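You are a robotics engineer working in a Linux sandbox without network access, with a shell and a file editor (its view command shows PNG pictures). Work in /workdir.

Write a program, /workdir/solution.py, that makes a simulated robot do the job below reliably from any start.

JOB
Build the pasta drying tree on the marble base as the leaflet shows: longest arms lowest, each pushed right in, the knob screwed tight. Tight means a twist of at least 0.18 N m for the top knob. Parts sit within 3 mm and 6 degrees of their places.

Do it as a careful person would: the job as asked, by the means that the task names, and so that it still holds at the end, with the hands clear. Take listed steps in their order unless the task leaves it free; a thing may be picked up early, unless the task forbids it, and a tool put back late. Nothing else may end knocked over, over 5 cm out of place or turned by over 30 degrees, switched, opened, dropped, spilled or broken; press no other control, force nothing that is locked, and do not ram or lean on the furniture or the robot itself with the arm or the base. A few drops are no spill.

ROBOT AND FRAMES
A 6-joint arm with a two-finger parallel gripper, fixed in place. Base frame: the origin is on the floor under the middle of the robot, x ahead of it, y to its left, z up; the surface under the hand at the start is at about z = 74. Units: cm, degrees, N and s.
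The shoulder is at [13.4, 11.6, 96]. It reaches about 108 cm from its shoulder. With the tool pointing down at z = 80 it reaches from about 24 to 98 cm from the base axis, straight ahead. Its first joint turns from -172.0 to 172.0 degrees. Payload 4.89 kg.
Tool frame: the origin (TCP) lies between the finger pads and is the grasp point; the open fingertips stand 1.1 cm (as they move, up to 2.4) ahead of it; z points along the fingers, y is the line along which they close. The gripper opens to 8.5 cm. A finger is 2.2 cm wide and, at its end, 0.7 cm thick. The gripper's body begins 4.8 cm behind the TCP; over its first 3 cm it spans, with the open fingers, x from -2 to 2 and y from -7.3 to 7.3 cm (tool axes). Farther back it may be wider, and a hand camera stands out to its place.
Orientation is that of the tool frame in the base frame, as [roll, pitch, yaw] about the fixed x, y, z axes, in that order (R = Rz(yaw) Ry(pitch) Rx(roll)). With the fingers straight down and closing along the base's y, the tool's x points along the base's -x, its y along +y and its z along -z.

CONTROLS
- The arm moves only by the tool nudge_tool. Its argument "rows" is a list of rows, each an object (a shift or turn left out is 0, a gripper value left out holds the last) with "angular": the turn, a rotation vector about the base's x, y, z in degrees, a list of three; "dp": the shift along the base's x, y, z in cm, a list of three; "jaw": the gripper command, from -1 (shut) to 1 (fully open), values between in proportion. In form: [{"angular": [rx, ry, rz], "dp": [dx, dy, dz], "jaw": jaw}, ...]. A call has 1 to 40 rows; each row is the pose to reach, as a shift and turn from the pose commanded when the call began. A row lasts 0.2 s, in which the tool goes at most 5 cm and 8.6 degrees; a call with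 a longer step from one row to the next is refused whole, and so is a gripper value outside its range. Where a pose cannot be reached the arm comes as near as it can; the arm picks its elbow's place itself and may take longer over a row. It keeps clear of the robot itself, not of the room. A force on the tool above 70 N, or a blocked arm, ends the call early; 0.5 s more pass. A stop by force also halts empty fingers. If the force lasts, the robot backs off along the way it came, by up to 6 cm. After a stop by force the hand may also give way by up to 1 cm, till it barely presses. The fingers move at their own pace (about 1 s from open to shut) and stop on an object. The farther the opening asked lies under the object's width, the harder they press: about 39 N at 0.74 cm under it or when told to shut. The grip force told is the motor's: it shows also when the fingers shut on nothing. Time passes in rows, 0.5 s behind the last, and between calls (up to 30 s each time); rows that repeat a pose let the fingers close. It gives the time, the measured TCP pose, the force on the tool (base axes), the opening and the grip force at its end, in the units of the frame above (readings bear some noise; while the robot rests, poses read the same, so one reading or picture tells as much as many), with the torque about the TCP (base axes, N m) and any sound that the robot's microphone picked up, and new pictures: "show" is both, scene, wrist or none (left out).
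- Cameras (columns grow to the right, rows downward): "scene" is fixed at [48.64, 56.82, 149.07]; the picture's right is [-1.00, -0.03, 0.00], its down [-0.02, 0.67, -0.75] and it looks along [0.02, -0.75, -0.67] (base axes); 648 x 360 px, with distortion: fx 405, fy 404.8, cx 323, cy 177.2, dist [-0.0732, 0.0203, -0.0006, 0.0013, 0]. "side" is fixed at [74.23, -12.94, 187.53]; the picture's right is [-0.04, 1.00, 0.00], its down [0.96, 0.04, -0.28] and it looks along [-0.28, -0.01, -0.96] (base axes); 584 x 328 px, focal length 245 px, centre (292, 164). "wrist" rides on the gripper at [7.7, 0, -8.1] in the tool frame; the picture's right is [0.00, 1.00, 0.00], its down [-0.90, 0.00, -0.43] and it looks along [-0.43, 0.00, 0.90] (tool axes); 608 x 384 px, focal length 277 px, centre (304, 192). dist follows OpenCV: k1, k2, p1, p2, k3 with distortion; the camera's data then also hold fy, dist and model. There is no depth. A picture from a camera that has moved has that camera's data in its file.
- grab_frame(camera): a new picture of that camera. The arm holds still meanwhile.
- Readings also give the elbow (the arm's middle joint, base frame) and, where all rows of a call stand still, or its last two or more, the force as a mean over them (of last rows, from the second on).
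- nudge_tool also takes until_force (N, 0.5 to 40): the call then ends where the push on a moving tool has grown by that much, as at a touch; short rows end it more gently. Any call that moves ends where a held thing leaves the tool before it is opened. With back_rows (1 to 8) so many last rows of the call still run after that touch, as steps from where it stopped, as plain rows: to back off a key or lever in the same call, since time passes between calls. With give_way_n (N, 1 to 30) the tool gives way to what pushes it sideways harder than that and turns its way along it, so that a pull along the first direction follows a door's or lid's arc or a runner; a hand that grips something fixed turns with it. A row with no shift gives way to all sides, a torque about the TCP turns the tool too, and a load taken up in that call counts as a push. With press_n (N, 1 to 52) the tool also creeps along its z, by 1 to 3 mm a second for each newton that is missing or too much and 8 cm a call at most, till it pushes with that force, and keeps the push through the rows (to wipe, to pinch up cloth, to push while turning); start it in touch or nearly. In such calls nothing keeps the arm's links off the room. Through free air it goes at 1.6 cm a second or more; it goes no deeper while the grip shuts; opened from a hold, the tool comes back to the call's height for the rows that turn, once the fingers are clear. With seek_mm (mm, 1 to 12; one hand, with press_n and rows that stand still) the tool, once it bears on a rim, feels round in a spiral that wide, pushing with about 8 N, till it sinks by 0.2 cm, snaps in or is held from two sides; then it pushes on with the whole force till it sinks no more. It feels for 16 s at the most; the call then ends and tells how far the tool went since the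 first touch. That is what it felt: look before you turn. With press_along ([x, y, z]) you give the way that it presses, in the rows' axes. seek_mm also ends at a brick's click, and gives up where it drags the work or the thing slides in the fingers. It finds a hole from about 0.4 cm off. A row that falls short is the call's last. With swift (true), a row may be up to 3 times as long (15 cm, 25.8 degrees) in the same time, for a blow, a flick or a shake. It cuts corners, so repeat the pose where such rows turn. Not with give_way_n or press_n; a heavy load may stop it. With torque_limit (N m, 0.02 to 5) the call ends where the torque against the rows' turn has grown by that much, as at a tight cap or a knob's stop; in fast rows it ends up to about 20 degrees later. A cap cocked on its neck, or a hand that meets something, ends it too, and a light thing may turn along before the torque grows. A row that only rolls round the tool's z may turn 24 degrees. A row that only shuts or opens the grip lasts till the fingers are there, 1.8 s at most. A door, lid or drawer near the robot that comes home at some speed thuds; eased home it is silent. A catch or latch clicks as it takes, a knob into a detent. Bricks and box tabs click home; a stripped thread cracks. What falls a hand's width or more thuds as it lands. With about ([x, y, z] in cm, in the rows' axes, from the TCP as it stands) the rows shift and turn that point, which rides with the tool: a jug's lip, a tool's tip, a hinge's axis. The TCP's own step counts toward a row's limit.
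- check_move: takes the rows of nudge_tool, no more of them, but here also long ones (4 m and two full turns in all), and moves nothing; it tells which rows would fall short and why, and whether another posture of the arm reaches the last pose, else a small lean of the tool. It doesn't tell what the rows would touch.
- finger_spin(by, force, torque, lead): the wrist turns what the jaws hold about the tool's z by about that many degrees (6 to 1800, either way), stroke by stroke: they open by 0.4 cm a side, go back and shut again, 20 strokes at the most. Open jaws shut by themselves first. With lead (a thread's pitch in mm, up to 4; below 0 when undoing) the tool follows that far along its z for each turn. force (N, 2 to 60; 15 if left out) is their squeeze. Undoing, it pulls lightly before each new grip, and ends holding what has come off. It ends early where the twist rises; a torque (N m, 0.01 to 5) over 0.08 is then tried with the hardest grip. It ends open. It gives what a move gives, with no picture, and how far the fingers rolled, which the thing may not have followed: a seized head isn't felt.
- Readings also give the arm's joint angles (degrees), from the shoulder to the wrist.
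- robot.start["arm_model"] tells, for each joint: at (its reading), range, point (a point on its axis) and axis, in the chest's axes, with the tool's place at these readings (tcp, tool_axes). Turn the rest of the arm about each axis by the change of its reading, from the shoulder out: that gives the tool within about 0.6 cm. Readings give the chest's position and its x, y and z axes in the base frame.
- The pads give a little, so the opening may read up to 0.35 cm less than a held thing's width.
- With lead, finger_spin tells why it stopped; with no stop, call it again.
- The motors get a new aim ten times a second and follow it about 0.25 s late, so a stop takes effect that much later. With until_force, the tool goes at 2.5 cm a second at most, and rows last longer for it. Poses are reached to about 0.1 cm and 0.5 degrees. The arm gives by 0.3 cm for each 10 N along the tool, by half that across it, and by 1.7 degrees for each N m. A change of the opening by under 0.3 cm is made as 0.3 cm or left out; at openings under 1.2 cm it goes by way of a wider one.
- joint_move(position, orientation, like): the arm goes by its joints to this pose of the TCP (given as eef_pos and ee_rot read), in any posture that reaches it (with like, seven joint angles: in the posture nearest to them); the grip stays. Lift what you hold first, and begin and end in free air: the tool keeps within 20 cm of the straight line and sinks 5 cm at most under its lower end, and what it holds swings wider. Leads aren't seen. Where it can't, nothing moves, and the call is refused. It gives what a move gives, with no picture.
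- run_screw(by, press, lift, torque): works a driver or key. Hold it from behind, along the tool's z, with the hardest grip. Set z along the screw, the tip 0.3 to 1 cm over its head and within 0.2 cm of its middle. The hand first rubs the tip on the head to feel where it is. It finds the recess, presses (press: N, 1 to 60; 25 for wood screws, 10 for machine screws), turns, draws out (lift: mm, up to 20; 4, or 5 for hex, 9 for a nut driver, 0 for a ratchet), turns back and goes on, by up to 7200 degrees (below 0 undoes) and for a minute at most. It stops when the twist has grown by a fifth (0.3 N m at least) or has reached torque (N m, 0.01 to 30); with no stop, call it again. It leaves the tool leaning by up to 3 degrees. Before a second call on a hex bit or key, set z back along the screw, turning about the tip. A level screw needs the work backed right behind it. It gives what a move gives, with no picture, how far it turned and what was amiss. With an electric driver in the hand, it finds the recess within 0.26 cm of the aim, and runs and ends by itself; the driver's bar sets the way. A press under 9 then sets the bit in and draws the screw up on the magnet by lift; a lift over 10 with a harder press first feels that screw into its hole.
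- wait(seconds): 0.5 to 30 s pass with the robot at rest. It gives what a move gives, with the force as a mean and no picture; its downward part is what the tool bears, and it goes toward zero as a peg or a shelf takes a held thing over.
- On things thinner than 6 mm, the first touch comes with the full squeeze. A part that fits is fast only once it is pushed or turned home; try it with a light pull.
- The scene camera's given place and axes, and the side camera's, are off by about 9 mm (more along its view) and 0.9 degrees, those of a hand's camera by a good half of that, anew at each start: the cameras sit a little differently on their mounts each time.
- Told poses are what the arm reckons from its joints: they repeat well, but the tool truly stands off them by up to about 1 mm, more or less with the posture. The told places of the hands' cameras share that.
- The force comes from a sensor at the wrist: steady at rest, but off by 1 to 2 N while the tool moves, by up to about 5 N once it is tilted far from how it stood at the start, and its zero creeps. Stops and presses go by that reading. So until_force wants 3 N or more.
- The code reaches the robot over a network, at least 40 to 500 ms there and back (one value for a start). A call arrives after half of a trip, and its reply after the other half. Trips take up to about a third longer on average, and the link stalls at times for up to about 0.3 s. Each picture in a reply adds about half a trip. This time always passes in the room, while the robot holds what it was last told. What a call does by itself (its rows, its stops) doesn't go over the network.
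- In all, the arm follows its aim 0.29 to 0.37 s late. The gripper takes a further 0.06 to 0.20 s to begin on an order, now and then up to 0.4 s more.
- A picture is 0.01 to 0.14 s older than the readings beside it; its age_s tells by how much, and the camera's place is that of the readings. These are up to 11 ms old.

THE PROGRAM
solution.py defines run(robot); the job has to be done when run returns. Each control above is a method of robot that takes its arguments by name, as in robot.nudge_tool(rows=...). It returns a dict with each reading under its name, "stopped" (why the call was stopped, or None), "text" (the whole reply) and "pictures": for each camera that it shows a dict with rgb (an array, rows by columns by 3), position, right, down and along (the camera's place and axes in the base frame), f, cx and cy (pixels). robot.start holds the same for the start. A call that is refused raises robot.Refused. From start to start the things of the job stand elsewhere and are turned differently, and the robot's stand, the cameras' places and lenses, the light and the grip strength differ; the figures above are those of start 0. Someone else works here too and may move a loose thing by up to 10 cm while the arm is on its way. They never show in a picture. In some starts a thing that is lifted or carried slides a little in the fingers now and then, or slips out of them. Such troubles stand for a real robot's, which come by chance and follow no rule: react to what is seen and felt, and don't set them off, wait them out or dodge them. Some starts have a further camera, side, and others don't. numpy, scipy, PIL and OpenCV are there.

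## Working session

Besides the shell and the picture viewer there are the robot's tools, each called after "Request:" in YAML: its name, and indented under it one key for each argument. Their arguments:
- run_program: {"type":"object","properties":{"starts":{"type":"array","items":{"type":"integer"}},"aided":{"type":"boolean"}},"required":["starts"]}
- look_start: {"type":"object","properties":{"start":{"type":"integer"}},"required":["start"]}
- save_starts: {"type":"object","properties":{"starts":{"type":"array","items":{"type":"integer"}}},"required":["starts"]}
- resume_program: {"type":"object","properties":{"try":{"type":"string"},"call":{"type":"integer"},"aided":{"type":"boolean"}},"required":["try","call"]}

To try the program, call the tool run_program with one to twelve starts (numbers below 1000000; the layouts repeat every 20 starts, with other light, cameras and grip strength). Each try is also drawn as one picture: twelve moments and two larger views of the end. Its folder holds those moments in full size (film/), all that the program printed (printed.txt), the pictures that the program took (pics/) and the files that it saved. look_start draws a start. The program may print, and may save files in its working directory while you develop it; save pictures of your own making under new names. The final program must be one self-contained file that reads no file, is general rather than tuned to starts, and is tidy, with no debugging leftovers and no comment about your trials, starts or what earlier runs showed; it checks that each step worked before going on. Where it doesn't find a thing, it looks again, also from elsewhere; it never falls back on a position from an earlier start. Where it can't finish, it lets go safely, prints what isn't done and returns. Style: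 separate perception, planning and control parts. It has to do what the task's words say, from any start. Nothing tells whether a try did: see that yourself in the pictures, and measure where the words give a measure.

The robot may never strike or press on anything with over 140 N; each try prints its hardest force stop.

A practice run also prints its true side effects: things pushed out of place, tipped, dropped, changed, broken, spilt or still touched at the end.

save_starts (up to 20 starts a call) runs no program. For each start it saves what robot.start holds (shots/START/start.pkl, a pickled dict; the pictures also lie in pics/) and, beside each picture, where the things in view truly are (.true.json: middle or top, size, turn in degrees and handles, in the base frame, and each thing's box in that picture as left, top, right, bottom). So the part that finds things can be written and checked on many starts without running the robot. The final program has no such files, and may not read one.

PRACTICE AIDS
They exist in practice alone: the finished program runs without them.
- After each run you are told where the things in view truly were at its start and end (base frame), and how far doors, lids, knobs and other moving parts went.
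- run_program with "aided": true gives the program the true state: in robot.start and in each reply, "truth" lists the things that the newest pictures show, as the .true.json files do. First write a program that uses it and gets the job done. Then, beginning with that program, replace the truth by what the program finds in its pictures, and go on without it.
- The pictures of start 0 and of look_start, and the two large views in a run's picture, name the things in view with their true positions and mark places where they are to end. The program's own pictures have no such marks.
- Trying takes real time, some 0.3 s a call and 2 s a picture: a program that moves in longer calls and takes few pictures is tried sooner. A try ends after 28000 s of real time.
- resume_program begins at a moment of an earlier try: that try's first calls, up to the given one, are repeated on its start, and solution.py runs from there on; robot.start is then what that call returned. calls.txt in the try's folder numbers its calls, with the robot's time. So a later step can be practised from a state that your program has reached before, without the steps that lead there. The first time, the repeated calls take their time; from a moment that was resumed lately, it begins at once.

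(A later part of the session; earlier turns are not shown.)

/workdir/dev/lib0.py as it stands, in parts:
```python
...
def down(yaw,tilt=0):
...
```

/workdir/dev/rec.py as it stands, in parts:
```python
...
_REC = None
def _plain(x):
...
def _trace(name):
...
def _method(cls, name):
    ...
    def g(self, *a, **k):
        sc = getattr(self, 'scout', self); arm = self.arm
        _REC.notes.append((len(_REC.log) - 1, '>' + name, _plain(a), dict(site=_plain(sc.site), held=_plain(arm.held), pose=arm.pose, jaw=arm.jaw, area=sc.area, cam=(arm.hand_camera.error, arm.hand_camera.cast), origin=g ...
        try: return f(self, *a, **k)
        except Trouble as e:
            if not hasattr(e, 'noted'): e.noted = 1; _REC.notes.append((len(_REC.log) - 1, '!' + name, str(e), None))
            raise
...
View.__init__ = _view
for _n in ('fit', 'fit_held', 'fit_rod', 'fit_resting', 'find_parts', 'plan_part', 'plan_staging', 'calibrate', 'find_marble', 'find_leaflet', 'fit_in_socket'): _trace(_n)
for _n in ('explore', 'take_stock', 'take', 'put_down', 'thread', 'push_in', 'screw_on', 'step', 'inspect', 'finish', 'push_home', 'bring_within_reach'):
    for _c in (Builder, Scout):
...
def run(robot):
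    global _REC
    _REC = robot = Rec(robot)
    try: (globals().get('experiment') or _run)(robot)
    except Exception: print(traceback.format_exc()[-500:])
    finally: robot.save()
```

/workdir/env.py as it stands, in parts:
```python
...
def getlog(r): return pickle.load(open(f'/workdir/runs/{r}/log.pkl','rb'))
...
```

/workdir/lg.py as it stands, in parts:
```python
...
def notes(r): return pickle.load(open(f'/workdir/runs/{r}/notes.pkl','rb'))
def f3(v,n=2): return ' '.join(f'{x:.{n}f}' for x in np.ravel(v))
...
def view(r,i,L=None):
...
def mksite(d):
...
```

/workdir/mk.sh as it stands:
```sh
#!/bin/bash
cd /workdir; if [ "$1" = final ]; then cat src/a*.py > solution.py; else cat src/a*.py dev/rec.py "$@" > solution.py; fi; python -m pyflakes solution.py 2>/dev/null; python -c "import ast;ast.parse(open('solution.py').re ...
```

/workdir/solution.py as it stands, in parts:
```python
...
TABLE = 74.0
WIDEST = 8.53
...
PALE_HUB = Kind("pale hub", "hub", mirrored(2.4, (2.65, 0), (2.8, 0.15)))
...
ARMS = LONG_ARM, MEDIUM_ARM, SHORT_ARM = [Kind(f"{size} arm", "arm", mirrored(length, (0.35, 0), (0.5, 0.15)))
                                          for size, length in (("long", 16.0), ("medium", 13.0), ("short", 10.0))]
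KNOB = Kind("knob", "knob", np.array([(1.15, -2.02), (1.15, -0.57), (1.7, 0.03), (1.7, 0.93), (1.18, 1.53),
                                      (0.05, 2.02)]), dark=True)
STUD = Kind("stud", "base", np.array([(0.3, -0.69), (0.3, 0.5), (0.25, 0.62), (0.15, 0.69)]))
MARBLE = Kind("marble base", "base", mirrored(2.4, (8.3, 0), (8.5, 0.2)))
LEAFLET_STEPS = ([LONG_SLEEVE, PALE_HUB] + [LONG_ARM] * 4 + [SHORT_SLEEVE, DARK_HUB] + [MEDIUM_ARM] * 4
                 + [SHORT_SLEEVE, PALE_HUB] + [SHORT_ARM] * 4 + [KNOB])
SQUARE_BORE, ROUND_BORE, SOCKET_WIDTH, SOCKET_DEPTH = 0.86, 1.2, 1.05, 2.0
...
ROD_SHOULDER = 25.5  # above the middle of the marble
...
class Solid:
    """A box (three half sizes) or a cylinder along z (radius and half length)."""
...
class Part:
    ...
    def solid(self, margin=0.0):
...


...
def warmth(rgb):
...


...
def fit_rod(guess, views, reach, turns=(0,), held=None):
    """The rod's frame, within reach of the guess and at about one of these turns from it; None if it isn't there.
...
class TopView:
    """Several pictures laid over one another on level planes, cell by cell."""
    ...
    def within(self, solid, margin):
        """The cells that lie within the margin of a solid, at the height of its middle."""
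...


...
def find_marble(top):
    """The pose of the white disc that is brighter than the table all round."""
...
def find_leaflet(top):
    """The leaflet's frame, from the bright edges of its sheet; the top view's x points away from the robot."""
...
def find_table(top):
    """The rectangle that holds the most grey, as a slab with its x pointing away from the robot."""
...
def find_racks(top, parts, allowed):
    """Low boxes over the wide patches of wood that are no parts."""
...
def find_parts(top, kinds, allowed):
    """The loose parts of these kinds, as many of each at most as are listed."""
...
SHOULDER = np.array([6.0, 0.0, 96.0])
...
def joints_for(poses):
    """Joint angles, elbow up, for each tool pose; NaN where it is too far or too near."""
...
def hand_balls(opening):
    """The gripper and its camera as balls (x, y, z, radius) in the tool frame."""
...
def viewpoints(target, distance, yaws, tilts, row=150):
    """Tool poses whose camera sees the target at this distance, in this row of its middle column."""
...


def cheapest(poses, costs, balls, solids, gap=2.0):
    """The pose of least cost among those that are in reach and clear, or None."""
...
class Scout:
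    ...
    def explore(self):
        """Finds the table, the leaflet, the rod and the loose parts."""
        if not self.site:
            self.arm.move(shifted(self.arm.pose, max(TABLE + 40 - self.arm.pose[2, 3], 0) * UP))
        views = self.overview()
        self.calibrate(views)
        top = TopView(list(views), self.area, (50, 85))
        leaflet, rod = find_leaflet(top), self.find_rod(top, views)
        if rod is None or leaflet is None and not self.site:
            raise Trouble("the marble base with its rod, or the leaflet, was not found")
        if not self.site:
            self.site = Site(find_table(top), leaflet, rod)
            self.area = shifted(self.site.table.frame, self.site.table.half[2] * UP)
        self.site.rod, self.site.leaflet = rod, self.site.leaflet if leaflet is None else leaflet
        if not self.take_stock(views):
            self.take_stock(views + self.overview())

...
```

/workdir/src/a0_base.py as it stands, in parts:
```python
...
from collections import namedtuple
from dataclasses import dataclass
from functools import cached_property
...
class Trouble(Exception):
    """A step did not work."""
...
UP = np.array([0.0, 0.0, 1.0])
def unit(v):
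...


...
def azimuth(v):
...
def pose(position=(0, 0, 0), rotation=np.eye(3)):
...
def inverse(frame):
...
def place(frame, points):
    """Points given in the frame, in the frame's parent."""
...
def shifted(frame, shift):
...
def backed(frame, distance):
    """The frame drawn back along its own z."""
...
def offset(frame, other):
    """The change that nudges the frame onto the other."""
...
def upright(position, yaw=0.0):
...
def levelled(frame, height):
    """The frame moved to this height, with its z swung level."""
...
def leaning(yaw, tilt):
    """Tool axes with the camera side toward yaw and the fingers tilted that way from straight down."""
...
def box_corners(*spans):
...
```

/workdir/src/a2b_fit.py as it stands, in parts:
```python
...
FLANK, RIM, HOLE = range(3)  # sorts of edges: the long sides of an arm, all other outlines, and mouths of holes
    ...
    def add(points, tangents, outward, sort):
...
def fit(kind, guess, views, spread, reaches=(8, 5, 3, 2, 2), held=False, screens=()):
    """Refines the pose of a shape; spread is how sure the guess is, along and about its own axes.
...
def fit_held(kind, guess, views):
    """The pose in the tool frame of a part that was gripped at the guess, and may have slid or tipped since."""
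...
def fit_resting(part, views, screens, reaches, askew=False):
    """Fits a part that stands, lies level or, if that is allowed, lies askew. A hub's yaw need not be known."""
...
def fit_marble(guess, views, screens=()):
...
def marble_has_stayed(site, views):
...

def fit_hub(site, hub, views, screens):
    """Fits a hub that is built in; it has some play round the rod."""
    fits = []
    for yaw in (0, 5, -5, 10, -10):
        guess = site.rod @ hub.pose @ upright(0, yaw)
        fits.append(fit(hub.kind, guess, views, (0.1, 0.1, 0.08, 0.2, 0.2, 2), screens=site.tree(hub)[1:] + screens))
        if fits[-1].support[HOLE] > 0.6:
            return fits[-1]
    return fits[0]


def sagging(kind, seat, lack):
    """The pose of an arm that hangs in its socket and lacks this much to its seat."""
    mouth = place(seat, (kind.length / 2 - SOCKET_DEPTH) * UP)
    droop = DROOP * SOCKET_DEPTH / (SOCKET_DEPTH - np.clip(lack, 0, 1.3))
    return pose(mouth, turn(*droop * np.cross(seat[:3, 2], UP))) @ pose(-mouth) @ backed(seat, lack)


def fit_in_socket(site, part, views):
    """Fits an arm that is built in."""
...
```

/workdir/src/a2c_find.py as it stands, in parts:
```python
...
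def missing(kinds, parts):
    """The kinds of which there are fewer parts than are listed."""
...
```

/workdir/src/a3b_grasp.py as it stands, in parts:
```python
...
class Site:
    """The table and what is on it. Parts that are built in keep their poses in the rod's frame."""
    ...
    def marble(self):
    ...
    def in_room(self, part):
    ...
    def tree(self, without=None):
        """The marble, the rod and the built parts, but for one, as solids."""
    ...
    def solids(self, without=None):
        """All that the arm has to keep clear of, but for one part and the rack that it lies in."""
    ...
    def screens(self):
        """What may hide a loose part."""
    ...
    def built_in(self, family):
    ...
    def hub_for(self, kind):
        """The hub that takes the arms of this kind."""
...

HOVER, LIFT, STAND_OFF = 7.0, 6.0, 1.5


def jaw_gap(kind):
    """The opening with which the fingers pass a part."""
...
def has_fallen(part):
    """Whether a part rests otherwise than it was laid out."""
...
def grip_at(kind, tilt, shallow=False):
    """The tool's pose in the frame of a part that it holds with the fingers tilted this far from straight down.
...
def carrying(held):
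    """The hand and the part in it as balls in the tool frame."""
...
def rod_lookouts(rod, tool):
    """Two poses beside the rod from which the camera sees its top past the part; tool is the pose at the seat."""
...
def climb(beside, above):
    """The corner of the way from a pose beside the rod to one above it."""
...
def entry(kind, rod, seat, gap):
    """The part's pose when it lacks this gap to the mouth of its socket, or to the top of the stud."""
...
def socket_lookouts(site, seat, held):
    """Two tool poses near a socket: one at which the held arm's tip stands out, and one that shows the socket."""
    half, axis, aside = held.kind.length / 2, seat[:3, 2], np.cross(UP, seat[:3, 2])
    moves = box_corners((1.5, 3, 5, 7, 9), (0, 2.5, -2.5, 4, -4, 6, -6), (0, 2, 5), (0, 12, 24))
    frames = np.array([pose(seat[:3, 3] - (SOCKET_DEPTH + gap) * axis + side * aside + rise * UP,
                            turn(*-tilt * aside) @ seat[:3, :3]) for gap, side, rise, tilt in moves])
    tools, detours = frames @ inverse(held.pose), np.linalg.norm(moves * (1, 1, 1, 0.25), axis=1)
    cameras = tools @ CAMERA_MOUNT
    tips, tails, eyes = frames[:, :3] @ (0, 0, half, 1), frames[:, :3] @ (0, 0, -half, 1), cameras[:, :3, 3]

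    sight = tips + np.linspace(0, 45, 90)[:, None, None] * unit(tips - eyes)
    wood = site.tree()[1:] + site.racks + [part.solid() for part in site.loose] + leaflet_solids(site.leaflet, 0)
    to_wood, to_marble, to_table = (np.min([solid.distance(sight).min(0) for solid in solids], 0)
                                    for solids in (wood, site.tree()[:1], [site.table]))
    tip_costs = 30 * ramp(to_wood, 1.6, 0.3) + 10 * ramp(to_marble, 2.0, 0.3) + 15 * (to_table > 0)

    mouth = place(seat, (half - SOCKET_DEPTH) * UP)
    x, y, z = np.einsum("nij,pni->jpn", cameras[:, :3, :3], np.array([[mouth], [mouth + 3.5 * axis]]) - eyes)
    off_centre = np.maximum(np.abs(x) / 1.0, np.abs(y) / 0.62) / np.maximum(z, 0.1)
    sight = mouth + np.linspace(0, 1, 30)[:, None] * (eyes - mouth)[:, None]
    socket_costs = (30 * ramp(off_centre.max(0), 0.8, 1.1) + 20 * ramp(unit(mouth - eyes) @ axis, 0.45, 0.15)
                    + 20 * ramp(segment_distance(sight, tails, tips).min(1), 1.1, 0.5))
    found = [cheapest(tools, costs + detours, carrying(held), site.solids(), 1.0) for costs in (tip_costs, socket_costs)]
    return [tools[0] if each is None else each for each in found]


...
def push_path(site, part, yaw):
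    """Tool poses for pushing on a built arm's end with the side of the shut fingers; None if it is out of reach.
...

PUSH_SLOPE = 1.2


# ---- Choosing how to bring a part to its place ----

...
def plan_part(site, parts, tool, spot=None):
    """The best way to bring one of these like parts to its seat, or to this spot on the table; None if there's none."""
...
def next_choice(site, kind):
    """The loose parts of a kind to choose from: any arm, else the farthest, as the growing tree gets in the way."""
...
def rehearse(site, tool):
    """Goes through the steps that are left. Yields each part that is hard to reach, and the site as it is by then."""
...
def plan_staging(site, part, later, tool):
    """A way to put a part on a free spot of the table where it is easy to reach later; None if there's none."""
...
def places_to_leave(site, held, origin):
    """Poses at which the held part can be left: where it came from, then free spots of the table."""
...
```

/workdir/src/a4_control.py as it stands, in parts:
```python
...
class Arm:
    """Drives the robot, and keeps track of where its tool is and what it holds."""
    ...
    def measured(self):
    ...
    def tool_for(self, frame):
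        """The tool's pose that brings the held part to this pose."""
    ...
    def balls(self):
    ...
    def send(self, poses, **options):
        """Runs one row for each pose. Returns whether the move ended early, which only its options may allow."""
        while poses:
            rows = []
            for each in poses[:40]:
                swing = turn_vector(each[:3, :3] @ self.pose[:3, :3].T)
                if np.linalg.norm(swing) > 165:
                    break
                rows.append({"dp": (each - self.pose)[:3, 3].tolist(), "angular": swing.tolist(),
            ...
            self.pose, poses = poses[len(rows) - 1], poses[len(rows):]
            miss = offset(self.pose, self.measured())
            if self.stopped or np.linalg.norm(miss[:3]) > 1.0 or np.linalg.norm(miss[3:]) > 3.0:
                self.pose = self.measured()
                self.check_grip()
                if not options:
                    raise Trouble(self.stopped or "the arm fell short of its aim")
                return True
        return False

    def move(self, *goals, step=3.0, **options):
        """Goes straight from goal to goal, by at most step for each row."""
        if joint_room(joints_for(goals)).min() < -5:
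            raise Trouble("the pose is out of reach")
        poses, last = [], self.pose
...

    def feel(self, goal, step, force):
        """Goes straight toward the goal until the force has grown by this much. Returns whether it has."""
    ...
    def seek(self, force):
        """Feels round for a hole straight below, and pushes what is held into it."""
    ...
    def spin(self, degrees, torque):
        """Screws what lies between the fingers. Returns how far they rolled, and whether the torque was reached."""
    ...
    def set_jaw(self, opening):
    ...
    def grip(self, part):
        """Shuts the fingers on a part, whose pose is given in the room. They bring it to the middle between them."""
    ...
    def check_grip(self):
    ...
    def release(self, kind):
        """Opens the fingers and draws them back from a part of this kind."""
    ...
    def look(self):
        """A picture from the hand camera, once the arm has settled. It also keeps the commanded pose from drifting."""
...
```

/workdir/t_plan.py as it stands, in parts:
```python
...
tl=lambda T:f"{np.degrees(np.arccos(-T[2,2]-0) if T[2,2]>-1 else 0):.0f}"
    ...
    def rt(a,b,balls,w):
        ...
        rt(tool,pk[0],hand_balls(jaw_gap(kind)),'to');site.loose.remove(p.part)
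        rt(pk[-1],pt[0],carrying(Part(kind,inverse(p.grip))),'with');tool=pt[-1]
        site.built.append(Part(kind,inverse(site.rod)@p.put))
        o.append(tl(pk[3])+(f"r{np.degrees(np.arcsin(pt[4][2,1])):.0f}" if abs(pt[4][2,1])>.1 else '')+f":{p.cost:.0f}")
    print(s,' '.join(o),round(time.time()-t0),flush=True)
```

```bash
cd /workdir; python - <<'E'
p='src/a4_control.py';s=open(p).read()
old=s[s.index("            miss = offset(self.pose, self.measured())\n"):s.index("    def move(self")]
new='''            miss = offset(self.pose, self.measured())
            early = self.stopped or np.linalg.norm(miss[:3]) > 1.0 or np.linalg.norm(miss[3:]) > 3.0
            if early:
                self.pose = self.measured()
            self.check_grip()
            if early and not options:
                raise Trouble(self.stopped or "the arm fell short of its aim")
            if early:
                return True
        return False

'''
s=s.replace(old,new);open(p,'w').write(s)
p='src/a3b_grasp.py';s=open(p).read()
s=s.replace('''PUSH_SLOPE = 1.2


''','').replace('''HOVER, LIFT, STAND_OFF = 7.0, 6.0, 1.5
''','''HOVER, LIFT, STAND_OFF = 7.0, 6.0, 1.5
PUSH_SLOPE = 1.2
''')
open(p,'w').write(s)
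p='src/a2b_fit.py';s=open(p).read()
old=s[s.index("def sagging("):s.index("def sagging(")]
s=s.replace('''def fit_hub(site, hub, views, screens):''','''def fit_on_rod(site, part, views):
    """Fits a sleeve or hub that has just been built in."""
    return fit(part.kind, site.rod @ part.pose, views, (0.05, 0.05, 0.1, 0.1, 0.1, 3), screens=site.tree(part)[1:])


def fit_hub(site, hub, views, screens):''')
s=s.replace('''    fits = []
    for lack, yaw in product((0, 0.5, 1.0), (0, 2, -2, 4.5, -4.5)):
        guess = sagging(part.kind, site.rod @ upright(0, yaw) @ part.pose, lack)
        found = fit(part.kind, guess, views, (0.1, 0.2, 0.3, 1, 0.5, 0.1), (6, 4, 3, 2, 2), screens=site.tree(part)[1:])
''','''    fits, screens = [], site.tree(part)[1:]
    for lack, yaw in product((0, 0.5, 1.0), (0, 2, -2, 4.5, -4.5)):
        guess = sagging(part.kind, site.rod @ upright(0, yaw) @ part.pose, lack)
        found = fit(part.kind, guess, views, (0.1, 0.2, 0.3, 1, 0.5, 0.1), (6, 4, 3, 2, 2), screens=screens)
''')
open(p,'w').write(s)
E
cat > src/a5_job.py <<'E'


# ======================================================================================
# The job
# ======================================================================================

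class Scout:
    """Looks round with the hand camera and finds out where everything is."""

    def __init__(self, arm, scene_camera):
        self.arm = arm
        self.site = None
        self.rounds = 0
        self.first_views = []  # kept for calibrating the camera, as long as nothing has been moved
        self.home = shifted(arm.pose, max(TABLE + 40 - arm.pose[2, 3], 0) * UP)
        eye, sight = np.array(scene_camera["position"]), np.array(scene_camera["along"])
        middle = eye + sight * (TABLE - eye[2]) / sight[2]
        self.area = upright(middle, azimuth(middle - SHOULDER))  # the fixed camera is aimed at the table

    def airspace(self, height):
        """The room below this height over the table, where anything may stand."""
        ahead = self.area[:3, 0]
        return Solid(upright(SHOULDER * (1, 1, 0) + 140 * ahead, azimuth(ahead)), (100, 200, TABLE + height))

    def overview(self):
        """Pictures of the whole table from above, each time from other places."""
        arm, views = self.arm, []
        self.rounds += 1
        arm.jaw = WIDEST
        known, high = self.site.solids() if self.site else [], [self.airspace(29)]
        tilts, yaws = np.arange(-20, 56, 5), np.arange(0, 360, 10)
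        side = np.sign(place(inverse(self.area), arm.pose[:3, 3])[1])
        for i, along in enumerate((48, 36, 22, 8, -8, -22, -36, -48)):
            spot = place(self.area, (14 if (i + self.rounds) % 2 else -8, side * along, 0))
            poses = viewpoints(spot, 50, yaws, tilts)
            twist = joints_for(poses)[:, 5] + 100 * side * np.sign(along)
            costs = np.abs(np.tile(tilts, len(yaws)) - 17) + 0.15 * np.abs(twist)
            goal = cheapest(poses, costs, arm.balls(), known + high)
            if goal is not None:
                arm.go(goal, known + high if views or not known else known)
                views.append(arm.look())
        return views

    def close_ups(self, shoulder):
        """Pictures of the top of the rod from all round."""
        arm, views = self.arm, []
        for yaw in azimuth(SHOULDER - shoulder) + np.arange(135, -141, -55):
            goal = cheapest(viewpoints(shoulder, 10, [yaw], [-20], 110), [0], arm.balls(), [self.airspace(29)], -1.5)
            if goal is not None:
                arm.go(goal, [self.airspace(27)])
                views.append(arm.look())
        arm.move(shifted(arm.pose, 4 * UP))
        return views

    def round_the_tree(self):
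        """Pictures of the tree from several sides."""
        arm, site, views = self.arm, self.site, []
        arm.jaw = WIDEST
        middle = place(site.rod, -9 * UP)
        turns, tilts = np.arange(-20, 21, 10), np.arange(20, 61, 10)
        costs = np.abs(box_corners(turns, tilts) - (0, 50)).sum(1)
        for yaw in azimuth(middle - SHOULDER) + np.array([-120, -40, 40, 120]):
            goal = cheapest(viewpoints(middle, 32, yaw + turns, tilts), costs, arm.balls(), site.solids(), 2.9)
            if goal is not None:
                arm.go(goal, site.solids())
                views.append(arm.look())
        return views

    def calibrate(self, views):
        """Learns the camera's place and colour cast, until the site is known."""
        if not self.site:
            self.first_views += views
            greys = [warmth(view.smooth[60:230:4, 200:400:4]) for view in self.first_views[:8]]
            self.arm.hand_camera.cast = float(np.median(greys))
            self.arm.hand_camera.error = calibrate(self.first_views)

    def find_rod(self, marble, views):
        """The rod's frame, or None, from a rough pose of the marble. Adds the pictures that it takes to the views."""
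        site = self.site
        if site and marble_has_stayed(site, views):
            return site.rod
        if marble is None:
            return None
        if site and PALE_HUB not in site.to_do():  # the top hub hides the rod
            return shifted(site.rod, (fit_marble(marble, views).pose - site.marble.pose)[:3, 3] * (1, 1, 0))
        close = self.close_ups(fit_marble(marble, views).pose[:3, 3] + ROD_SHOULDER * UP)
        views += close
        self.calibrate(close)
        middle = fit_marble(marble, views).pose[:2, 3]
        guess = upright((*middle, TABLE + MARBLE.length / 2 + ROD_SHOULDER), azimuth(site.rod[:3, 0]) if site else 0)
        return fit_rod(guess, close, 0.5, range(-45, 45, 5))

    def find_site(self, views):
        """Finds the table, the leaflet and the rod."""
        top = TopView(list(views), self.area, (60, 85))
        leaflet, rod = find_leaflet(top), self.find_rod(find_marble(top), views)
        if rod is None or leaflet is None and not self.site:
            raise Trouble("the marble base with its rod, or the leaflet, was not found")
        if not self.site:
            self.site, self.first_views = Site(find_table(top), leaflet, rod), []
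            self.area = shifted(self.site.table.frame, self.site.table.half[2] * UP)
        self.site.rod, self.site.leaflet = rod, self.site.leaflet if leaflet is None else leaflet

    def take_stock(self, views):
        """Finds the loose parts and the racks. Returns whether all parts are there."""
        site, kinds = self.site, self.site.to_do()
        top = TopView(views, self.area, np.add(site.table.half[:2], 4), site.screens())
        allowed = top.within(Solid(self.area, site.table.half), -1.0)
        site.loose = find_parts(top, kinds, allowed)
        site.racks = find_racks(top, site.loose, allowed)
        return len(site.loose) == len(kinds)

    def explore(self):
        """Finds everything anew, with a second round of pictures if a part is missing."""
        if not self.site:
            self.arm.move(shifted(self.arm.pose, max((self.home - self.arm.pose)[2, 3], 0) * UP))
        views = self.overview()
        self.calibrate(views)
        self.find_site(views)
        if not self.take_stock(views):
            self.take_stock(views + self.overview())


class Builder:
    """Builds the tree step by step."""

    PATIENCE = 8  # setbacks in a row, without a part built in between
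    TIGHT = 0.26  # N m
    WINDING = 1500  # the degrees that the knob needs at least to come down on the stack
    # Where an arm's tip is tried, above and beside the measured socket; it is measured anew for each round.
    PROBES = ([(0.06, 0), (0.23, 0), (-0.11, 0), (0.11, 0.16), (0.11, -0.16)],
              [(0.06, 0), (0.39, 0), (0.26, 0.16), (0.26, -0.16), (-0.07, 0.16), (-0.07, -0.16), (-0.27, 0),
               (0.56, 0), (0.44, 0.16), (0.44, -0.16), (-0.44, 0), (0.74, 0)])

    def __init__(self, robot):
        self.arm = Arm(robot)
        self.scout = Scout(self.arm, robot.start["pictures"]["scene"])
        self.origin = None  # where the held part was taken from
        self.wound, self.tight = 0.0, False  # how far the knob has been turned, and whether it is tight
        self.doubtful = []  # built arms that could be neither seen nor felt to be right in

    @property
    def site(self):
        return self.scout.site

    def go(self, goal):
        self.arm.go(goal, self.site.solids())

    def look_from(self, tools):
        views = []
        for tool in tools:
            self.go(tool)
            views.append(self.arm.look())
        return views

    # ---- Taking and leaving parts ----

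    def locate(self, part, hover):
        """The present pose of a loose part; one that lies is also looked at from the side."""
        arm, site = self.arm, self.site
        arm.jaw = jaw_gap(part.kind)
        asides = np.array([hover @ pose((0, side, -1)) for side in (5, -5)])
        aside = None if part.stands else cheapest(asides, -asides[:, 2, 3], hand_balls(arm.jaw), site.solids())
        views = self.look_from([hover] if aside is None else [aside, hover])
        found = fit_resting(part, views, site.screens(), (10, 6, 4, 2, 2), askew=not part.stands)
        if found.outer < 0.6:
            raise Trouble(f"the {part.kind.name} is not where it was")
        return found.pose

    def close_on(self, part, tool):
        """Comes in from the pose where the part was looked at, and grips it."""
        arm = self.arm
        arm.move(backed(tool, HOVER / 2))
        if arm.feel(tool, 0.5, 7):
            if offset(tool, arm.pose)[2] < -0.3:
                arm.move(backed(tool, HOVER))
                raise Trouble(f"the fingers met something on their way to the {part.kind.name}")
            arm.move(backed(arm.pose, 0.1))
        arm.grip(part)

    def take(self, plan, replan):
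        """Looks at the part from close by, grips it and lifts it. Returns the plan that it came to."""
        arm, part = self.arm, plan.part
        for _ in range(6):
            seen = self.locate(part, backed(plan.pick @ plan.grip, HOVER))
            change, had_fallen = offset(part.pose, seen), has_fallen(part)
            plan.pick, part.pose = seen @ inverse(part.pose) @ plan.pick, seen
            if np.linalg.norm(change[:3]) > 0.8 or np.linalg.norm(change[3:]) > 4 or has_fallen(part) > had_fallen:
                plan = replan(part)
                if plan is None:
                    break
                continue
            self.origin = plan.pick
            try:
                self.close_on(Part(part.kind, plan.pick), plan.pick @ plan.grip)
                arm.move(shifted(arm.pose, 2 * UP), shifted(arm.pose, LIFT * UP), step=1.5)
            except Slipped:
                continue
            self.site.loose.remove(part)
            return plan
        raise Trouble(f"the {part.kind.name} could not be picked up")

    def measure_held(self, views):
        held = self.arm.held
        held.pose = fit_held(held.kind, held.pose, views)

    def put_down(self, spot):
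        """Lowers the held part onto a spot until it rests there."""
        arm, kind = self.arm, self.arm.held.kind
        self.measure_held(self.look_from([shifted(arm.tool_for(spot), LIFT * UP)]))
        rest = arm.tool_for(spot)
        arm.move(shifted(rest, LIFT * UP))
        if arm.feel(shifted(rest, 1.2 * UP), 0.5, 7):
            arm.move(shifted(rest, LIFT * UP))
            raise Trouble(f"something is in the way of the {kind.name}")
        arm.feel(shifted(rest, -0.1 * UP), 0.12, 4)
        self.site.loose.append(Part(kind, spot))
        arm.release(kind)

    def put_away(self):
        """Leaves whatever is in the hand at a safe place."""
        for spot in places_to_leave(self.site, self.arm.held, self.origin) if self.arm.held else ():
            with suppress(Trouble):
                self.put_down(spot)
            if not self.arm.held:
                return
        if self.arm.held:
            raise Trouble(f"no place was found for the {self.arm.held.kind.name}")

    def bring_within_reach(self):
        """Moves the parts that could not be taken straight to their seats when their turn comes."""
        site, arm = self.site, self.arm
        for part, later in rehearse(site, arm.pose):
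            plan = plan_staging(site, part, later, arm.pose)
            if plan:
                self.put_down(self.take(plan, lambda seen: plan_staging(site, seen, later, arm.pose)).put)

    # ---- Sleeves, hubs and the knob. A seat is a pose in the rod's frame. ----

    def height_over(self, seat):
        return (self.arm.load - self.site.rod @ seat)[2, 3]

    def over_stud(self, seat):
        """Measures the rod and the held part against each other, and sets the part just over the stud."""
        site, arm = self.site, self.arm
        views = self.look_from(rod_lookouts(site.rod, arm.tool_for(site.rod @ seat)))
        self.measure_held(views)
        rod = fit_rod(site.rod, views, 0.5, held=arm.held.solid(0.1))
        if rod is None:
            raise Trouble("the rod is not where it was")
        site.rod = rod
        above = arm.tool_for(entry(arm.held.kind, rod, rod @ seat, STAND_OFF))
        arm.move(climb(arm.pose, above), above, above)
        arm.move(shifted(above, (0.5 - STAND_OFF) * UP))

    def onto_rod(self, seat, depth):
        """Lowers the held part until the stud is this deep in it; it feels round for the stud if it has to."""
        arm = self.arm
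        for _ in range(3):
            self.over_stud(seat)
            start = arm.pose
            deep = shifted(start, -(0.5 + depth) * UP)
            if arm.feel(shifted(deep, -0.6 * UP), 0.1, 4) and arm.pose[2, 3] > deep[2, 3]:
                arm.seek(8)
            if arm.pose[2, 3] < deep[2, 3] + 0.15:
                return
            arm.move(shifted(arm.pose, (start[2, 3] + STAND_OFF - arm.pose[2, 3]) * UP), step=0.5)
        raise Trouble(f"the {arm.held.kind.name} does not go onto the rod")

    def slide_down(self, seat):
        """Lowers the held sleeve or hub down the rod. Returns whether it is felt to land at its seat."""
        arm = self.arm
        self.onto_rod(seat, STUD.length + 0.5)
        if self.height_over(seat) > 0.8:
            arm.feel(shifted(arm.pose, (0.6 - self.height_over(seat)) * UP), 0.5, 9)
        landed = arm.feel(shifted(arm.pose, (-0.4 - self.height_over(seat)) * UP), 0.1, 4)
        return landed and abs(self.height_over(seat)) < 0.3

    def thread(self, seat):
        """Builds in the held sleeve or hub. Should it slip over the rod, it may well have slid home by itself."""
        site, arm = self.site, self.arm
        part, lookout = Part(arm.held.kind, seat), backed(arm.tool_for(site.rod @ seat), HOVER)
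        felt = False
        with suppress(Slipped):
            felt = self.slide_down(seat)
        site.built.append(part)
        try:
            arm.release(part.kind)
            found = fit_on_rod(site, part, self.look_from([lookout]))
            change = offset(site.rod @ seat, found.pose)
            if found.outer > 0.4 and abs(change[2]) < 0.3:
                part.pose, felt = seat @ upright(0, change[5]), True
        finally:
            if not felt:
                site.built.remove(part)
        if not felt:
            raise Trouble(f"the {part.kind.name} does not sit where it belongs")

    def set_knob(self, seat):
        self.onto_rod(seat, 0.42)
        self.site.built.append(Part(KNOB, seat))
        self.wound = 0.0

    def tighten(self):
        """Screws the knob down. If it binds too soon, its thread has caught askew: it is undone and begun again."""
        site, arm = self.site, self.arm
        if not arm.held:
            knob = site.in_room(site.built_in("knob")[0])
            arm.jaw = jaw_gap(KNOB)
            self.go(backed(knob.pose @ grip_at(KNOB, 0), HOVER))
            self.close_on(knob, shifted(knob.pose @ grip_at(KNOB, 0), 0.3 * UP))
        try:
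            for _ in range(8):
                rolled, binds = arm.spin(1800, self.TIGHT)
                self.wound += rolled
                if binds and self.wound > self.WINDING:
                    self.tight = True
                    return
                if binds:
                    self.wound = max(self.wound - arm.spin(-self.wound - 90, 1.0)[0], 0.0)
            raise Trouble("the knob does not get tight")
        finally:
            arm.release(KNOB)

    # ---- Arms ----

    def measure_socket(self, seat):
        """Measures the held arm and the hub. Returns the seat as it is seen, at the height that the stack gives it."""
        site, arm, kind = self.site, self.arm, self.arm.held.kind
        hub, views = site.hub_for(kind), self.look_from(socket_lookouts(site, site.rod @ seat, arm.held))
        self.measure_held(views)
        found = fit_hub(site, hub, views, [Part(kind, view.tool @ arm.held.pose).solid(0.1) for view in views])
        if found.outer > 0.5:
            return levelled(inverse(site.rod) @ found.pose @ inverse(hub.pose) @ seat, seat[2, 3])
        if marble_has_stayed(site, views):
            return seat
        raise Trouble(f"the {hub.kind.name} is not where it was")

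    def probe(self, aim):
        """Pushes the held arm along its axis until it meets something. Returns what it lacks, if it has gone in."""
        arm = self.arm
        before = arm.tool_for(backed(aim, SOCKET_DEPTH + 0.4))
        arm.move(before)
        touched = arm.feel(arm.tool_for(backed(aim, -0.8)), 0.1, 3)
        lack = -offset(aim, arm.load)[2]
        if touched and lack < SOCKET_DEPTH / 2:
            return lack
        arm.move(before, step=0.5)
        return None

    def push_in(self, seat):
        """Sets the held arm into its socket."""
        site, arm, kind = self.site, self.arm, self.arm.held.kind
        for probes in self.PROBES:
            part = Part(kind, self.measure_socket(seat))
            aim = site.rod @ part.pose
            self.go(arm.tool_for(entry(kind, site.rod, aim, STAND_OFF)))
            for up, aside in probes:
                lack = self.probe(shifted(aim, up * UP + aside * np.cross(UP, aim[:3, 2])))
                if lack is not None:
                    site.built.append(part)
                    arm.release(kind)
                    if self.seen_lack(part, [arm.look()]) is None or not -0.25 < lack < 0.12:
                        self.push_home(part)
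                    return
            arm.move(arm.tool_for(entry(kind, site.rod, aim, STAND_OFF)))
        raise Trouble(f"the {kind.name} does not go into its socket")

    def seen_lack(self, part, views):
        """What a built arm lacks to its seat in these pictures, or None if it isn't seen. Notes the way it points."""
        site = self.site
        found = fit_in_socket(site, part, views)
        if not found.support[FLANK] > 0.4:
            return None
        ends = [place(frame, -part.kind.length / 2 * UP) for frame in (inverse(site.rod) @ found.pose, part.pose)]
        part.pose = upright(0, azimuth(ends[0]) - azimuth(ends[1])) @ part.pose
        return -offset(site.rod @ part.pose, found.pose)[2]

    def push_home(self, part):
        """Pushes on the end of a built arm, which also tells by touch whether it is there and right in."""
        site, arm = self.site, self.arm
        lacks = []
        for yaw in (0, 0, 6, -6):
            path = push_path(site, part, yaw)
            if path is None:
                self.doubtful.append(part)
                return
            off, before, home = path
            arm.jaw = 0.0
            self.go(off)
            arm.move(before)
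            if arm.feel(shifted(home, 0.2 * (home - before)[:3, 3]), 0.12, 3):
                lacks.append((home - arm.pose)[:3, 3] @ unit((before - off)[:3, 3]))
            arm.move(off, step=1.0)
            if lacks and lacks[-1] < 0.25:
                return
        if not lacks:
            site.built.remove(part)
            raise Trouble(f"the {part.kind.name} is not in its socket")
        self.doubtful.append(part)

    def inspect(self):
        """Looks the finished tree over, and pushes on each arm that is not seen to be right in."""
        views, self.doubtful = self.scout.round_the_tree(), []
        for part in self.site.built_in("arm"):
            lack = self.seen_lack(part, views)
            if lack is None or lack > 0.2:
                self.push_home(part)

    # ---- The whole ----

    def step(self, kind):
        """Fetches a part of this kind and builds it in."""
        site, arm = self.site, self.arm
        parts = next_choice(site, kind)
        plan = parts and plan_part(site, parts, arm.pose)
        if not plan:
            raise Trouble(f"no {kind.name} was found within reach")
        plan = self.take(plan, lambda seen: plan_part(site, [seen], arm.pose))
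        build_in = self.push_in if kind in ARMS else self.set_knob if kind is KNOB else self.thread
        build_in(inverse(site.rod) @ plan.put)

    def to_do(self):
        return self.site.to_do() if self.site else LEAFLET_STEPS

    def carry_on(self):
        """Looks round, and does all that is left to do."""
        self.put_away()
        self.scout.explore()
        self.bring_within_reach()
        while self.to_do():
            self.step(self.to_do()[0])
        if not self.tight:
            self.tighten()
        self.inspect()

    def build(self):
        setbacks = []
        while setbacks.count(len(self.to_do())) < self.PATIENCE:
            try:
                self.carry_on()
                break
            except (Trouble, ValueError) as trouble:
                print(f"Setback: {trouble}.")
                setbacks.append(len(self.to_do()))
        if self.site:
            with suppress(Trouble):
                self.put_away()
            with suppress(Trouble):
                self.go(self.scout.home)

    def left_undone(self):
        return ([f"a {kind.name} is not built in" for kind in self.to_do()]
                + [f"a {part.kind.name} may not be right in" for part in self.doubtful]
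                + ["the knob is not tight"] * (not self.tight))


def run(robot):
    builder = Builder(robot)
    builder.build()
    undone = builder.left_undone()
    print("Not done: " + "; ".join(undone) + "." if undone else "The tree is built and its knob is tight.")
E
sed -i 's/^from dataclasses import dataclass/from contextlib import suppress\nfrom dataclasses import dataclass/' src/a0_base.py
python - <<'E'
p='/workdir/dev/rec.py';s=open(p).read()
s=s.replace("'fit_in_socket'): _trace(_n)","'fit_in_socket', 'fit_hub', 'fit_on_rod', 'marble_has_stayed'): _trace(_n)")
s=s.replace("for _n in ('explore', 'take_stock', 'take', 'put_down', 'thread', 'push_in', 'screw_on', 'step', 'inspect', 'finish', 'push_home', 'bring_within_reach'):","for _n in ('explore', 'take_stock', 'take', 'put_down', 'thread', 'push_in', 'set_knob', 'tighten', 'step', 'inspect', 'push_home', 'bring_within_reach', 'probe', 'seen_lack', 'slide_down', 'measure_socket'):")
s=s.replace("""        try: return f(self, *a, **k)
""","""        try:
            r = f(self, *a, **k); _REC.notes.append((len(_REC.log) - 1, '<' + name, _plain(a), _plain(r))); return r
""")
s=s.replace("    except Exception: print(traceback.format_exc()[-500:])","    except Exception: print(traceback.format_exc()[-900:])")
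open(p,'w').write(s)
E
./mk.sh final; awk 'length>120{print FILENAME": "FNR}' src/a*.py; wc -l solution.py
```

```text
src/a3b_grasp.py: 176
1944 solution.py
```

```bash
cd /workdir; python - <<'E'
p='src/a5_job.py';s=open(p).read()
def rep(a,b,new):
    global s
    i=s.index(a);j=s.index(b,i);s=s[:i]+new+s[j:]
rep("    def slide_down(","    # ---- Arms ----",'''    def slide_down(self, seat):
        """Lowers the held sleeve or hub down the rod. Returns whether it is felt to land at its seat."""
        arm = self.arm
        self.onto_rod(seat, STUD.length + 0.75)
        if self.height_over(seat) > 0.8:
            arm.feel(shifted(arm.pose, (0.6 - self.height_over(seat)) * UP), 0.5, 9)
        landed = arm.feel(shifted(arm.pose, (-0.4 - self.height_over(seat)) * UP), 0.1, 4)
        return landed and abs(self.height_over(seat)) < 0.3

    def thread(self, seat):
        """Builds in the held sleeve or hub."""
        site, arm, kind = self.site, self.arm, self.arm.held.kind
        lookout = backed(arm.tool_for(site.rod @ seat), HOVER)
        try:
            felt = self.slide_down(seat)
            arm.release(kind)
        except Slipped:  # it may have slid home by itself
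            felt = False
            arm.set_jaw(jaw_gap(kind))
        found = fit_on_rod(site, Part(kind, seat), self.look_from([lookout]))
        change = offset(site.rod @ seat, found.pose)
        seen = found.outer > 0.4 and abs(change[2]) < 0.3
        if not (felt or seen):
            raise Trouble(f"the {kind.name} does not sit where it belongs")
        site.built.append(Part(kind, seat @ upright(0, seen * change[5])))

    def set_knob(self, seat):
        """Sets the held knob on the stud, and keeps hold of it."""
        self.onto_rod(seat, 0.42)
        self.site.built.append(Part(KNOB, seat))
        self.wound = 0.0

    def return_to_knob(self):
        site, arm = self.site, self.arm
        knob, = site.built_in("knob")
        tool = shifted(site.rod @ knob.pose @ grip_at(KNOB, 0), 0.3 * UP)
        arm.jaw = jaw_gap(KNOB)
        self.go(backed(tool, HOVER))
        try:
            self.close_on(site.in_room(knob), tool)
        except Slipped:
            site.built.remove(knob)
            arm.release(KNOB)
            raise

    def tighten(self):
        """Screws the knob down. If it binds too soon, its thread has caught askew: it is undone and begun again."""
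        arm = self.arm
        if not arm.held:
            self.return_to_knob()
        try:
            for _ in range(8):
                rolled, binds = arm.spin(1800, self.TIGHT)
                self.wound += rolled
                self.tight = binds and self.wound > self.WINDING
                if self.tight:
                    return
                if binds:
                    self.wound = max(self.wound - arm.spin(-self.wound - 90, 1.0)[0], 0.0)
            raise Trouble("the knob does not get tight")
        finally:
            arm.release(KNOB)

''')
rep("    def push_home(","    # ---- The whole ----",'''    def push_home(self, part):
        """Pushes on the end of a built arm. Returns whether it is then felt to be right in."""
        site, arm = self.site, self.arm
        there = False
        for yaw in (0, 0, 6, -6):
            path = push_path(site, part, yaw)
            if path is None:
                return False
            off, before, home = path
            arm.jaw = 0.0
            self.go(off)
            arm.move(before)
            touched = arm.feel(shifted(home, 0.2 * (home - before)[:3, 3]), 0.12, 3)
            lack = (home - arm.pose)[:3, 3] @ unit((before - off)[:3, 3])
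            arm.move(off, step=1.0)
            if touched and lack < 0.25:
                return True
            there |= touched
        if not there:
            site.built.remove(part)
            raise Trouble(f"the {part.kind.name} is not in its socket")
        return False

    def inspect(self):
        """Looks the finished tree over, and pushes on each arm that is not seen to be right in."""
        self.doubtful = self.site.built_in("arm")
        views = self.scout.round_the_tree()
        for part in self.site.built_in("arm"):
            lack = self.seen_lack(part, views)
            if lack is not None and lack < 0.2 or self.push_home(part):
                self.doubtful.remove(part)

''')
rep("    def calibrate(self","    def find_rod(",'''    def calibrate(self, views):
        """Learns the camera's place and colour cast, until the site is known."""
        if not self.site:
            self.arm.hand_camera.cast = float(np.median([warmth(view.smooth[60:230:4, 200:400:4]) for view in views[:8]]))
            self.arm.hand_camera.error = calibrate(views)

''')
s=s.replace('''            self.arm.hand_camera.cast = float(np.median([warmth(view.smooth[60:230:4, 200:400:4]) for view in views[:8]]))
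            self.arm.hand_camera.error = calibrate(views)
''','''            greys = [warmth(view.smooth[60:230:4, 200:400:4]) for view in views[:8]]
            self.arm.hand_camera.cast, self.arm.hand_camera.error = float(np.median(greys)), calibrate(views)
''')
s=s.replace("        self.first_views = []  # kept for calibrating the camera, as long as nothing has been moved\n","")
s=s.replace('''        close = self.close_ups(fit_marble(marble, views).pose[:3, 3] + ROD_SHOULDER * UP)
        views += close
        self.calibrate(close)
''','''        close = self.close_ups(fit_marble(marble, views).pose[:3, 3] + ROD_SHOULDER * UP)
        views += close
        self.calibrate(views)
''')
s=s.replace("self.site, self.first_views = Site(find_table(top), leaflet, rod), []","self.site = Site(find_table(top), leaflet, rod)")
s=s.replace('''        if not self.site:
            self.arm.move(shifted(self.arm.pose, max((self.home - self.arm.pose)[2, 3], 0) * UP))
''','''        if not self.rounds:
            self.arm.move(self.home)
''')
s=s.replace("askew=not part.stands)","askew=len(views) > 1)")
open(p,'w').write(s)
p='src/a3b_grasp.py';s=open(p).read()
s=s.replace('''    found = [cheapest(tools, costs + detours, carrying(held), site.solids(), 1.0) for costs in (tip_costs, socket_costs)]
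''','''    balls, solids = carrying(held), site.solids()
    found = [cheapest(tools, costs + detours, balls, solids, 1.0) for costs in (tip_costs, socket_costs)]
''')
open(p,'w').write(s)
E
./mk.sh final; awk 'length>120{print FILENAME": "FNR}' src/a*.py
cat > t2.py <<'E'
import resource
from lg import *
def rss(t): print(t,resource.getrusage(resource.RUSAGE_SELF).ru_maxrss//1024,'MB',round(time.time()-t0,1),flush=True)
t0=time.time();rss('start')
r='019_start106';L=getlog(r);N=notes(r);rss('log')
st=[x for x in N if x[1]=='>take_stock'][0];site=mksite(st[3]['site']);V=[view(r,v[1],L) for v in st[2][0]];rss('views')
calibrate(V);rss('calib')
area0=[x for x in N if x[1]=='>explore'][0][3]['area']
top=TopView(V[:8],area0,(60,85));print(offset(site.leaflet,find_leaflet(top)));rss('leaflet');print(find_marble(top)[:3,3]);rss('marble');t=find_table(top);print(offset(site.table.frame,t.frame),t.half,site.table.half);rss('table')
g=[x for x in N if x[1]=='fit_rod'][0];fit_rod(g[2][0][0],V[8:],.5,range(-45,45,5));rss('rod');del top
area=st[3]['area'];top2=TopView(V,area,np.add(site.table.half[:2],4),site.screens());allowed=top2.within(Solid(area,site.table.half),-1.0)
site.loose=find_parts(top2,site.to_do(),allowed);rss('parts');site.racks=find_racks(top2,site.loose,allowed);print(len(site.loose),len(site.racks))
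list(rehearse(site,pose([51,-13,114],leaning(180,0))));rss('rehearse')
E
python t2.py
```

```text
start 92 MB 0.0
log 108 MB 0.0
views 150 MB 0.1
calib 210 MB 1.5
[0. 0. 0. 0. 0. 0.]
leaflet 334 MB 3.2
[ 49.143 -46.071  75.2  ]
marble 334 MB 3.5
[ 0.5 -0.   0.   0.   0.   0. ] (27.5, np.float64(59.75), 2.0) (np.float64(27.0), np.float64(59.75), 2.0)
table 334 MB 3.8
rod 334 MB 7.1
parts 334 MB 23.1
19 2
rehearse 334 MB 26.6
```

```bash
cd /workdir; cat > t3.py <<'E'
from lg import *
for r in sys.argv[1:]:
    try: L=getlog(r);N=notes(r)
    except Exception: continue
    sts=[x for x in N if x[1]=='>take_stock'];res=[x for x in N if x[1]=='find_parts']
    for st,old in list(zip(sts,res))[:2]:
        t0=time.time();site=mksite(st[3]['site']);V=[view(r,v[1],L) for v in st[2][0]];area=st[3]['area']
        top=TopView(V,area,np.add(site.table.half[:2],4),site.screens());allowed=top.within(Solid(area,site.table.half),-1.0)
        P=find_parts(top,site.to_do(),allowed);R=find_racks(top,P,allowed)
        d=[min([np.linalg.norm(p.centre-o[2][:3,3]) for o in old[3] if o[1]==p.kind.name] or [99]) for p in P]
        print(r,st[0],len(V),'views',len(P),'/',len(site.to_do()),'old',len(old[3]),'racks',len(R),'new:',[(p.kind.name,f3(p.centre,1),has_fallen(p)) for p,e in zip(P,d) if e>.3],round(time.time()-t0),flush=True)
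E
(python t3.py 019_start100 019_start101 019_start103 019_start105 > v/o1.txt 2>&1 &) ; python t3.py 019_start106 019_start107 019_start108 019_start109 > v/o2.txt 2>&1; sleep 20; cat v/o1.txt v/o2.txt
```

```text
019_start100 32 14 views 17 / 19 old 17 racks 2 new: [] 14
019_start100 49 22 views 17 / 19 old 17 racks 2 new: [] 21
019_start101 32 14 views 19 / 19 old 19 racks 2 new: [] 16
019_start101 245 8 views 9 / 9 old 9 racks 2 new: [] 11
019_start103 32 14 views 19 / 19 old 19 racks 2 new: [] 16
019_start103 286 8 views 8 / 8 old 8 racks 2 new: [] 12
019_start105 32 14 views 19 / 19 old 19 racks 2 new: [] 17
019_start105 51 8 views 19 / 19 old 19 racks 2 new: [] 12
019_start106 32 14 views 19 / 19 old 19 racks 2 new: [] 16
019_start107 32 14 views 19 / 19 old 19 racks 2 new: [] 17
019_start107 71 8 views 18 / 18 old 17 racks 2 new: [('short arm', '73.6 -15.7 76.1', np.False_)] 18
019_start108 32 14 views 19 / 19 old 19 racks 2 new: [] 15
019_start108 198 8 views 13 / 13 old 13 racks 2 new: [] 11
019_start109 32 14 views 19 / 19 old 19 racks 2 new: [] 17
019_start109 187 8 views 16 / 16 old 16 racks 2 new: [] 10
```

```bash
cd /workdir; python - <<'E'
s=open('t_plan.py').read()
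s=s.replace("""        rt(pk[-1],pt[0],carrying(Part(kind,inverse(p.grip))),'with');tool=pt[-1]
""","""        H=Part(kind,inverse(p.grip))
        if kind in ARMS:
            lo=socket_lookouts(site,p.put,H);rt(pk[-1],lo[0],carrying(H),'with');rt(lo[0],lo[1],carrying(H),'lo');rt(lo[1],pt[0],carrying(H),'in')
        else: rt(pk[-1],pt[0],carrying(H),'with');rt(pt[0],pt[1],carrying(H),'lo')
        tool=pt[-1]
""")
s=s.replace("""        o.append(tl(pk[3])+(f"r{np.degrees(np.arcsin(pt[4][2,1])):.0f}" if abs(pt[4][2,1])>.1 else '')+f":{p.cost:.0f}")
""","""        o.append(tl(pk[3])+(f"r{np.degrees(np.arcsin(pt[-3][2,1])):.0f}" if abs(pt[-3][2,1])>.1 else '')+f":{p.cost:.0f}")
        if kind in ARMS:
            pp=push_path(site,site.built[-1],0)
            if pp is None: o.append('[nopush]')
            else: rt(tool,pp[0],np.r_[hand_balls(0),hand_balls(2.3)],'push')
    mid=place(site.rod,-9*UP);turns,tls=np.arange(-20,21,10),np.arange(20,61,10);costs=np.abs(box_corners(turns,tls)-(0,50)).sum(1);n=0
    for yaw in azimuth(mid-SHOULDER)+np.array([-120,-40,40,120]):
        g=cheapest(viewpoints(mid,32,yaw+turns,tls),costs,hand_balls(WIDEST),site.solids(),2.9)
        if g is not None: rt(tool,g,hand_balls(WIDEST),'round');tool=g;n+=1
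    o.append(f'| {n} views')
    for part in site.built_in('arm'):
        pp=push_path(site,part,0)
        if pp is None: o.append('[np '+part.kind.name[0]+']')
        else: rt(tool,pp[0],hand_balls(0),'push');tool=pp[0]
    rt(tool,pose([51,-13,114],leaning(180,0)),hand_balls(0),'home')
""")
open('t_plan.py','w').write(s)
E
(python t_plan.py 0 1 2 4 5 7 > v/o1.txt 2>&1 &) ; python t_plan.py 10 11 13 15 16 18 > v/o2.txt 2>&1; sleep 15; cat v/o1.txt v/o2.txt
```

```text
0 53:2 53:5 33:4 33:5 33r15:7 [nopush] 33r-15:7 53:5 45:4 45:1 45:4 33:4 33:6 45:6 53:3 33:1 45:1 33:2 33r-15:3 0:1 | 4 views [np l] 24
1 60:2 53:4 45:4 45:5 33r15:7 33r-15:7 53:8 30:8 45:1 33:3 45r15:5 11:6 53:5 30:4 45:-0 45:2 33r15:2 33r-15:2 0:1 | 4 views 24
2 S(pale hub 48:7) S(dark hub 40:4) 60:1 53:4 33:4 45:5 22:7 [nopush] 22r-30:8 53:5 30:8 33:2 33:3 33:5 11:6 53:5 53:3 33:2 33:2 33r15:2 11r-15:8 0:1 | 4 views [np l] 30
4 S(knob 28:2) 60:0 53:7 45:3 33:6 [nopush] 33:6 33r-15:7 60:5 60:2 33:1 45:3 45:4 22r-60:7 53:5 45:3 45:1 45:1 33:2 33r-15:3 0:4 | 4 views [np l] 24
5 S(long arm 40:7) S(short sleeve 28:4) 60:0 53:7 45:3 45:5 33:6 22:7 60:5 45:4 33:-0 45:3 33:5 22:5 60:4 53:3 45:0 45:1 33:2 22r-15:3 0:1 | 4 views 26
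7 60:2 53:5 33:4 33:4 45:5 33:6 53:5 30:5 22:0 45:3 33:4 22r-60:7 45:6 45:3 33:0 45:1 33:2 22:3 0:2 | 4 views 23
10 S(knob 28:2) 60:1 53:5 45:3 45:5 33:6 22:7 53:6 45:3 45:-0 33:4 22:5 45:5 60:5 45:4 33:1 45:2 33:2 22r15:3 0:1 | 4 views 27
11 S(short sleeve 20:5) S(short arm 5:6) 60:1 53:5 22:4 22:4 [nopush] 45:6 33:6 60:5 30:10 33:1 22:3 22r15:4 45r-30:5 45:6 15:5 22:1 45:1 33:2 22r-15:6 0:2 | 4 views [np l] 26
13 S(pale hub 8:4) 60:1 53:5 33:4 45:5 22:5 33r15:6 [nopush] 45:8 30:7 45:0 33:3 11:5 [nopush] 45r30:6 45:6 60:2 33:0 45:1 33r15:2 22r-15:3 0:1 | 4 views [np l] [np m] 26
15 S(short sleeve 28:5) [long sleeve missing] 60:3 45:4 33:5 45:6 33r15:7 60:4 53:3 45:1 45:4 33:4 11:7 60:5 60:2 45:1 45:2 33r-15:2 22:3 0:1 | 4 views 24
16 S(pale hub 16:4) 60:1 53:5 45:4 45:5 33r15:7 22r-15:7 60:5 45:4 45:-0 33:4 11:6 22r-45:7 [short sleeve missing] 53:3 45:1 45:2 22r-15:2 22r15:3 0:1 | 4 views 26
18 60:1 53:4 33:4 [nopush] 45:6 45:6 33r-15:7 45:9 60:2 45:1 45:4 22:4 45r45:7 60:4 45:4 45:1 45:2 33:2 33r-15:2 0:3 | 4 views [np l] 26
```

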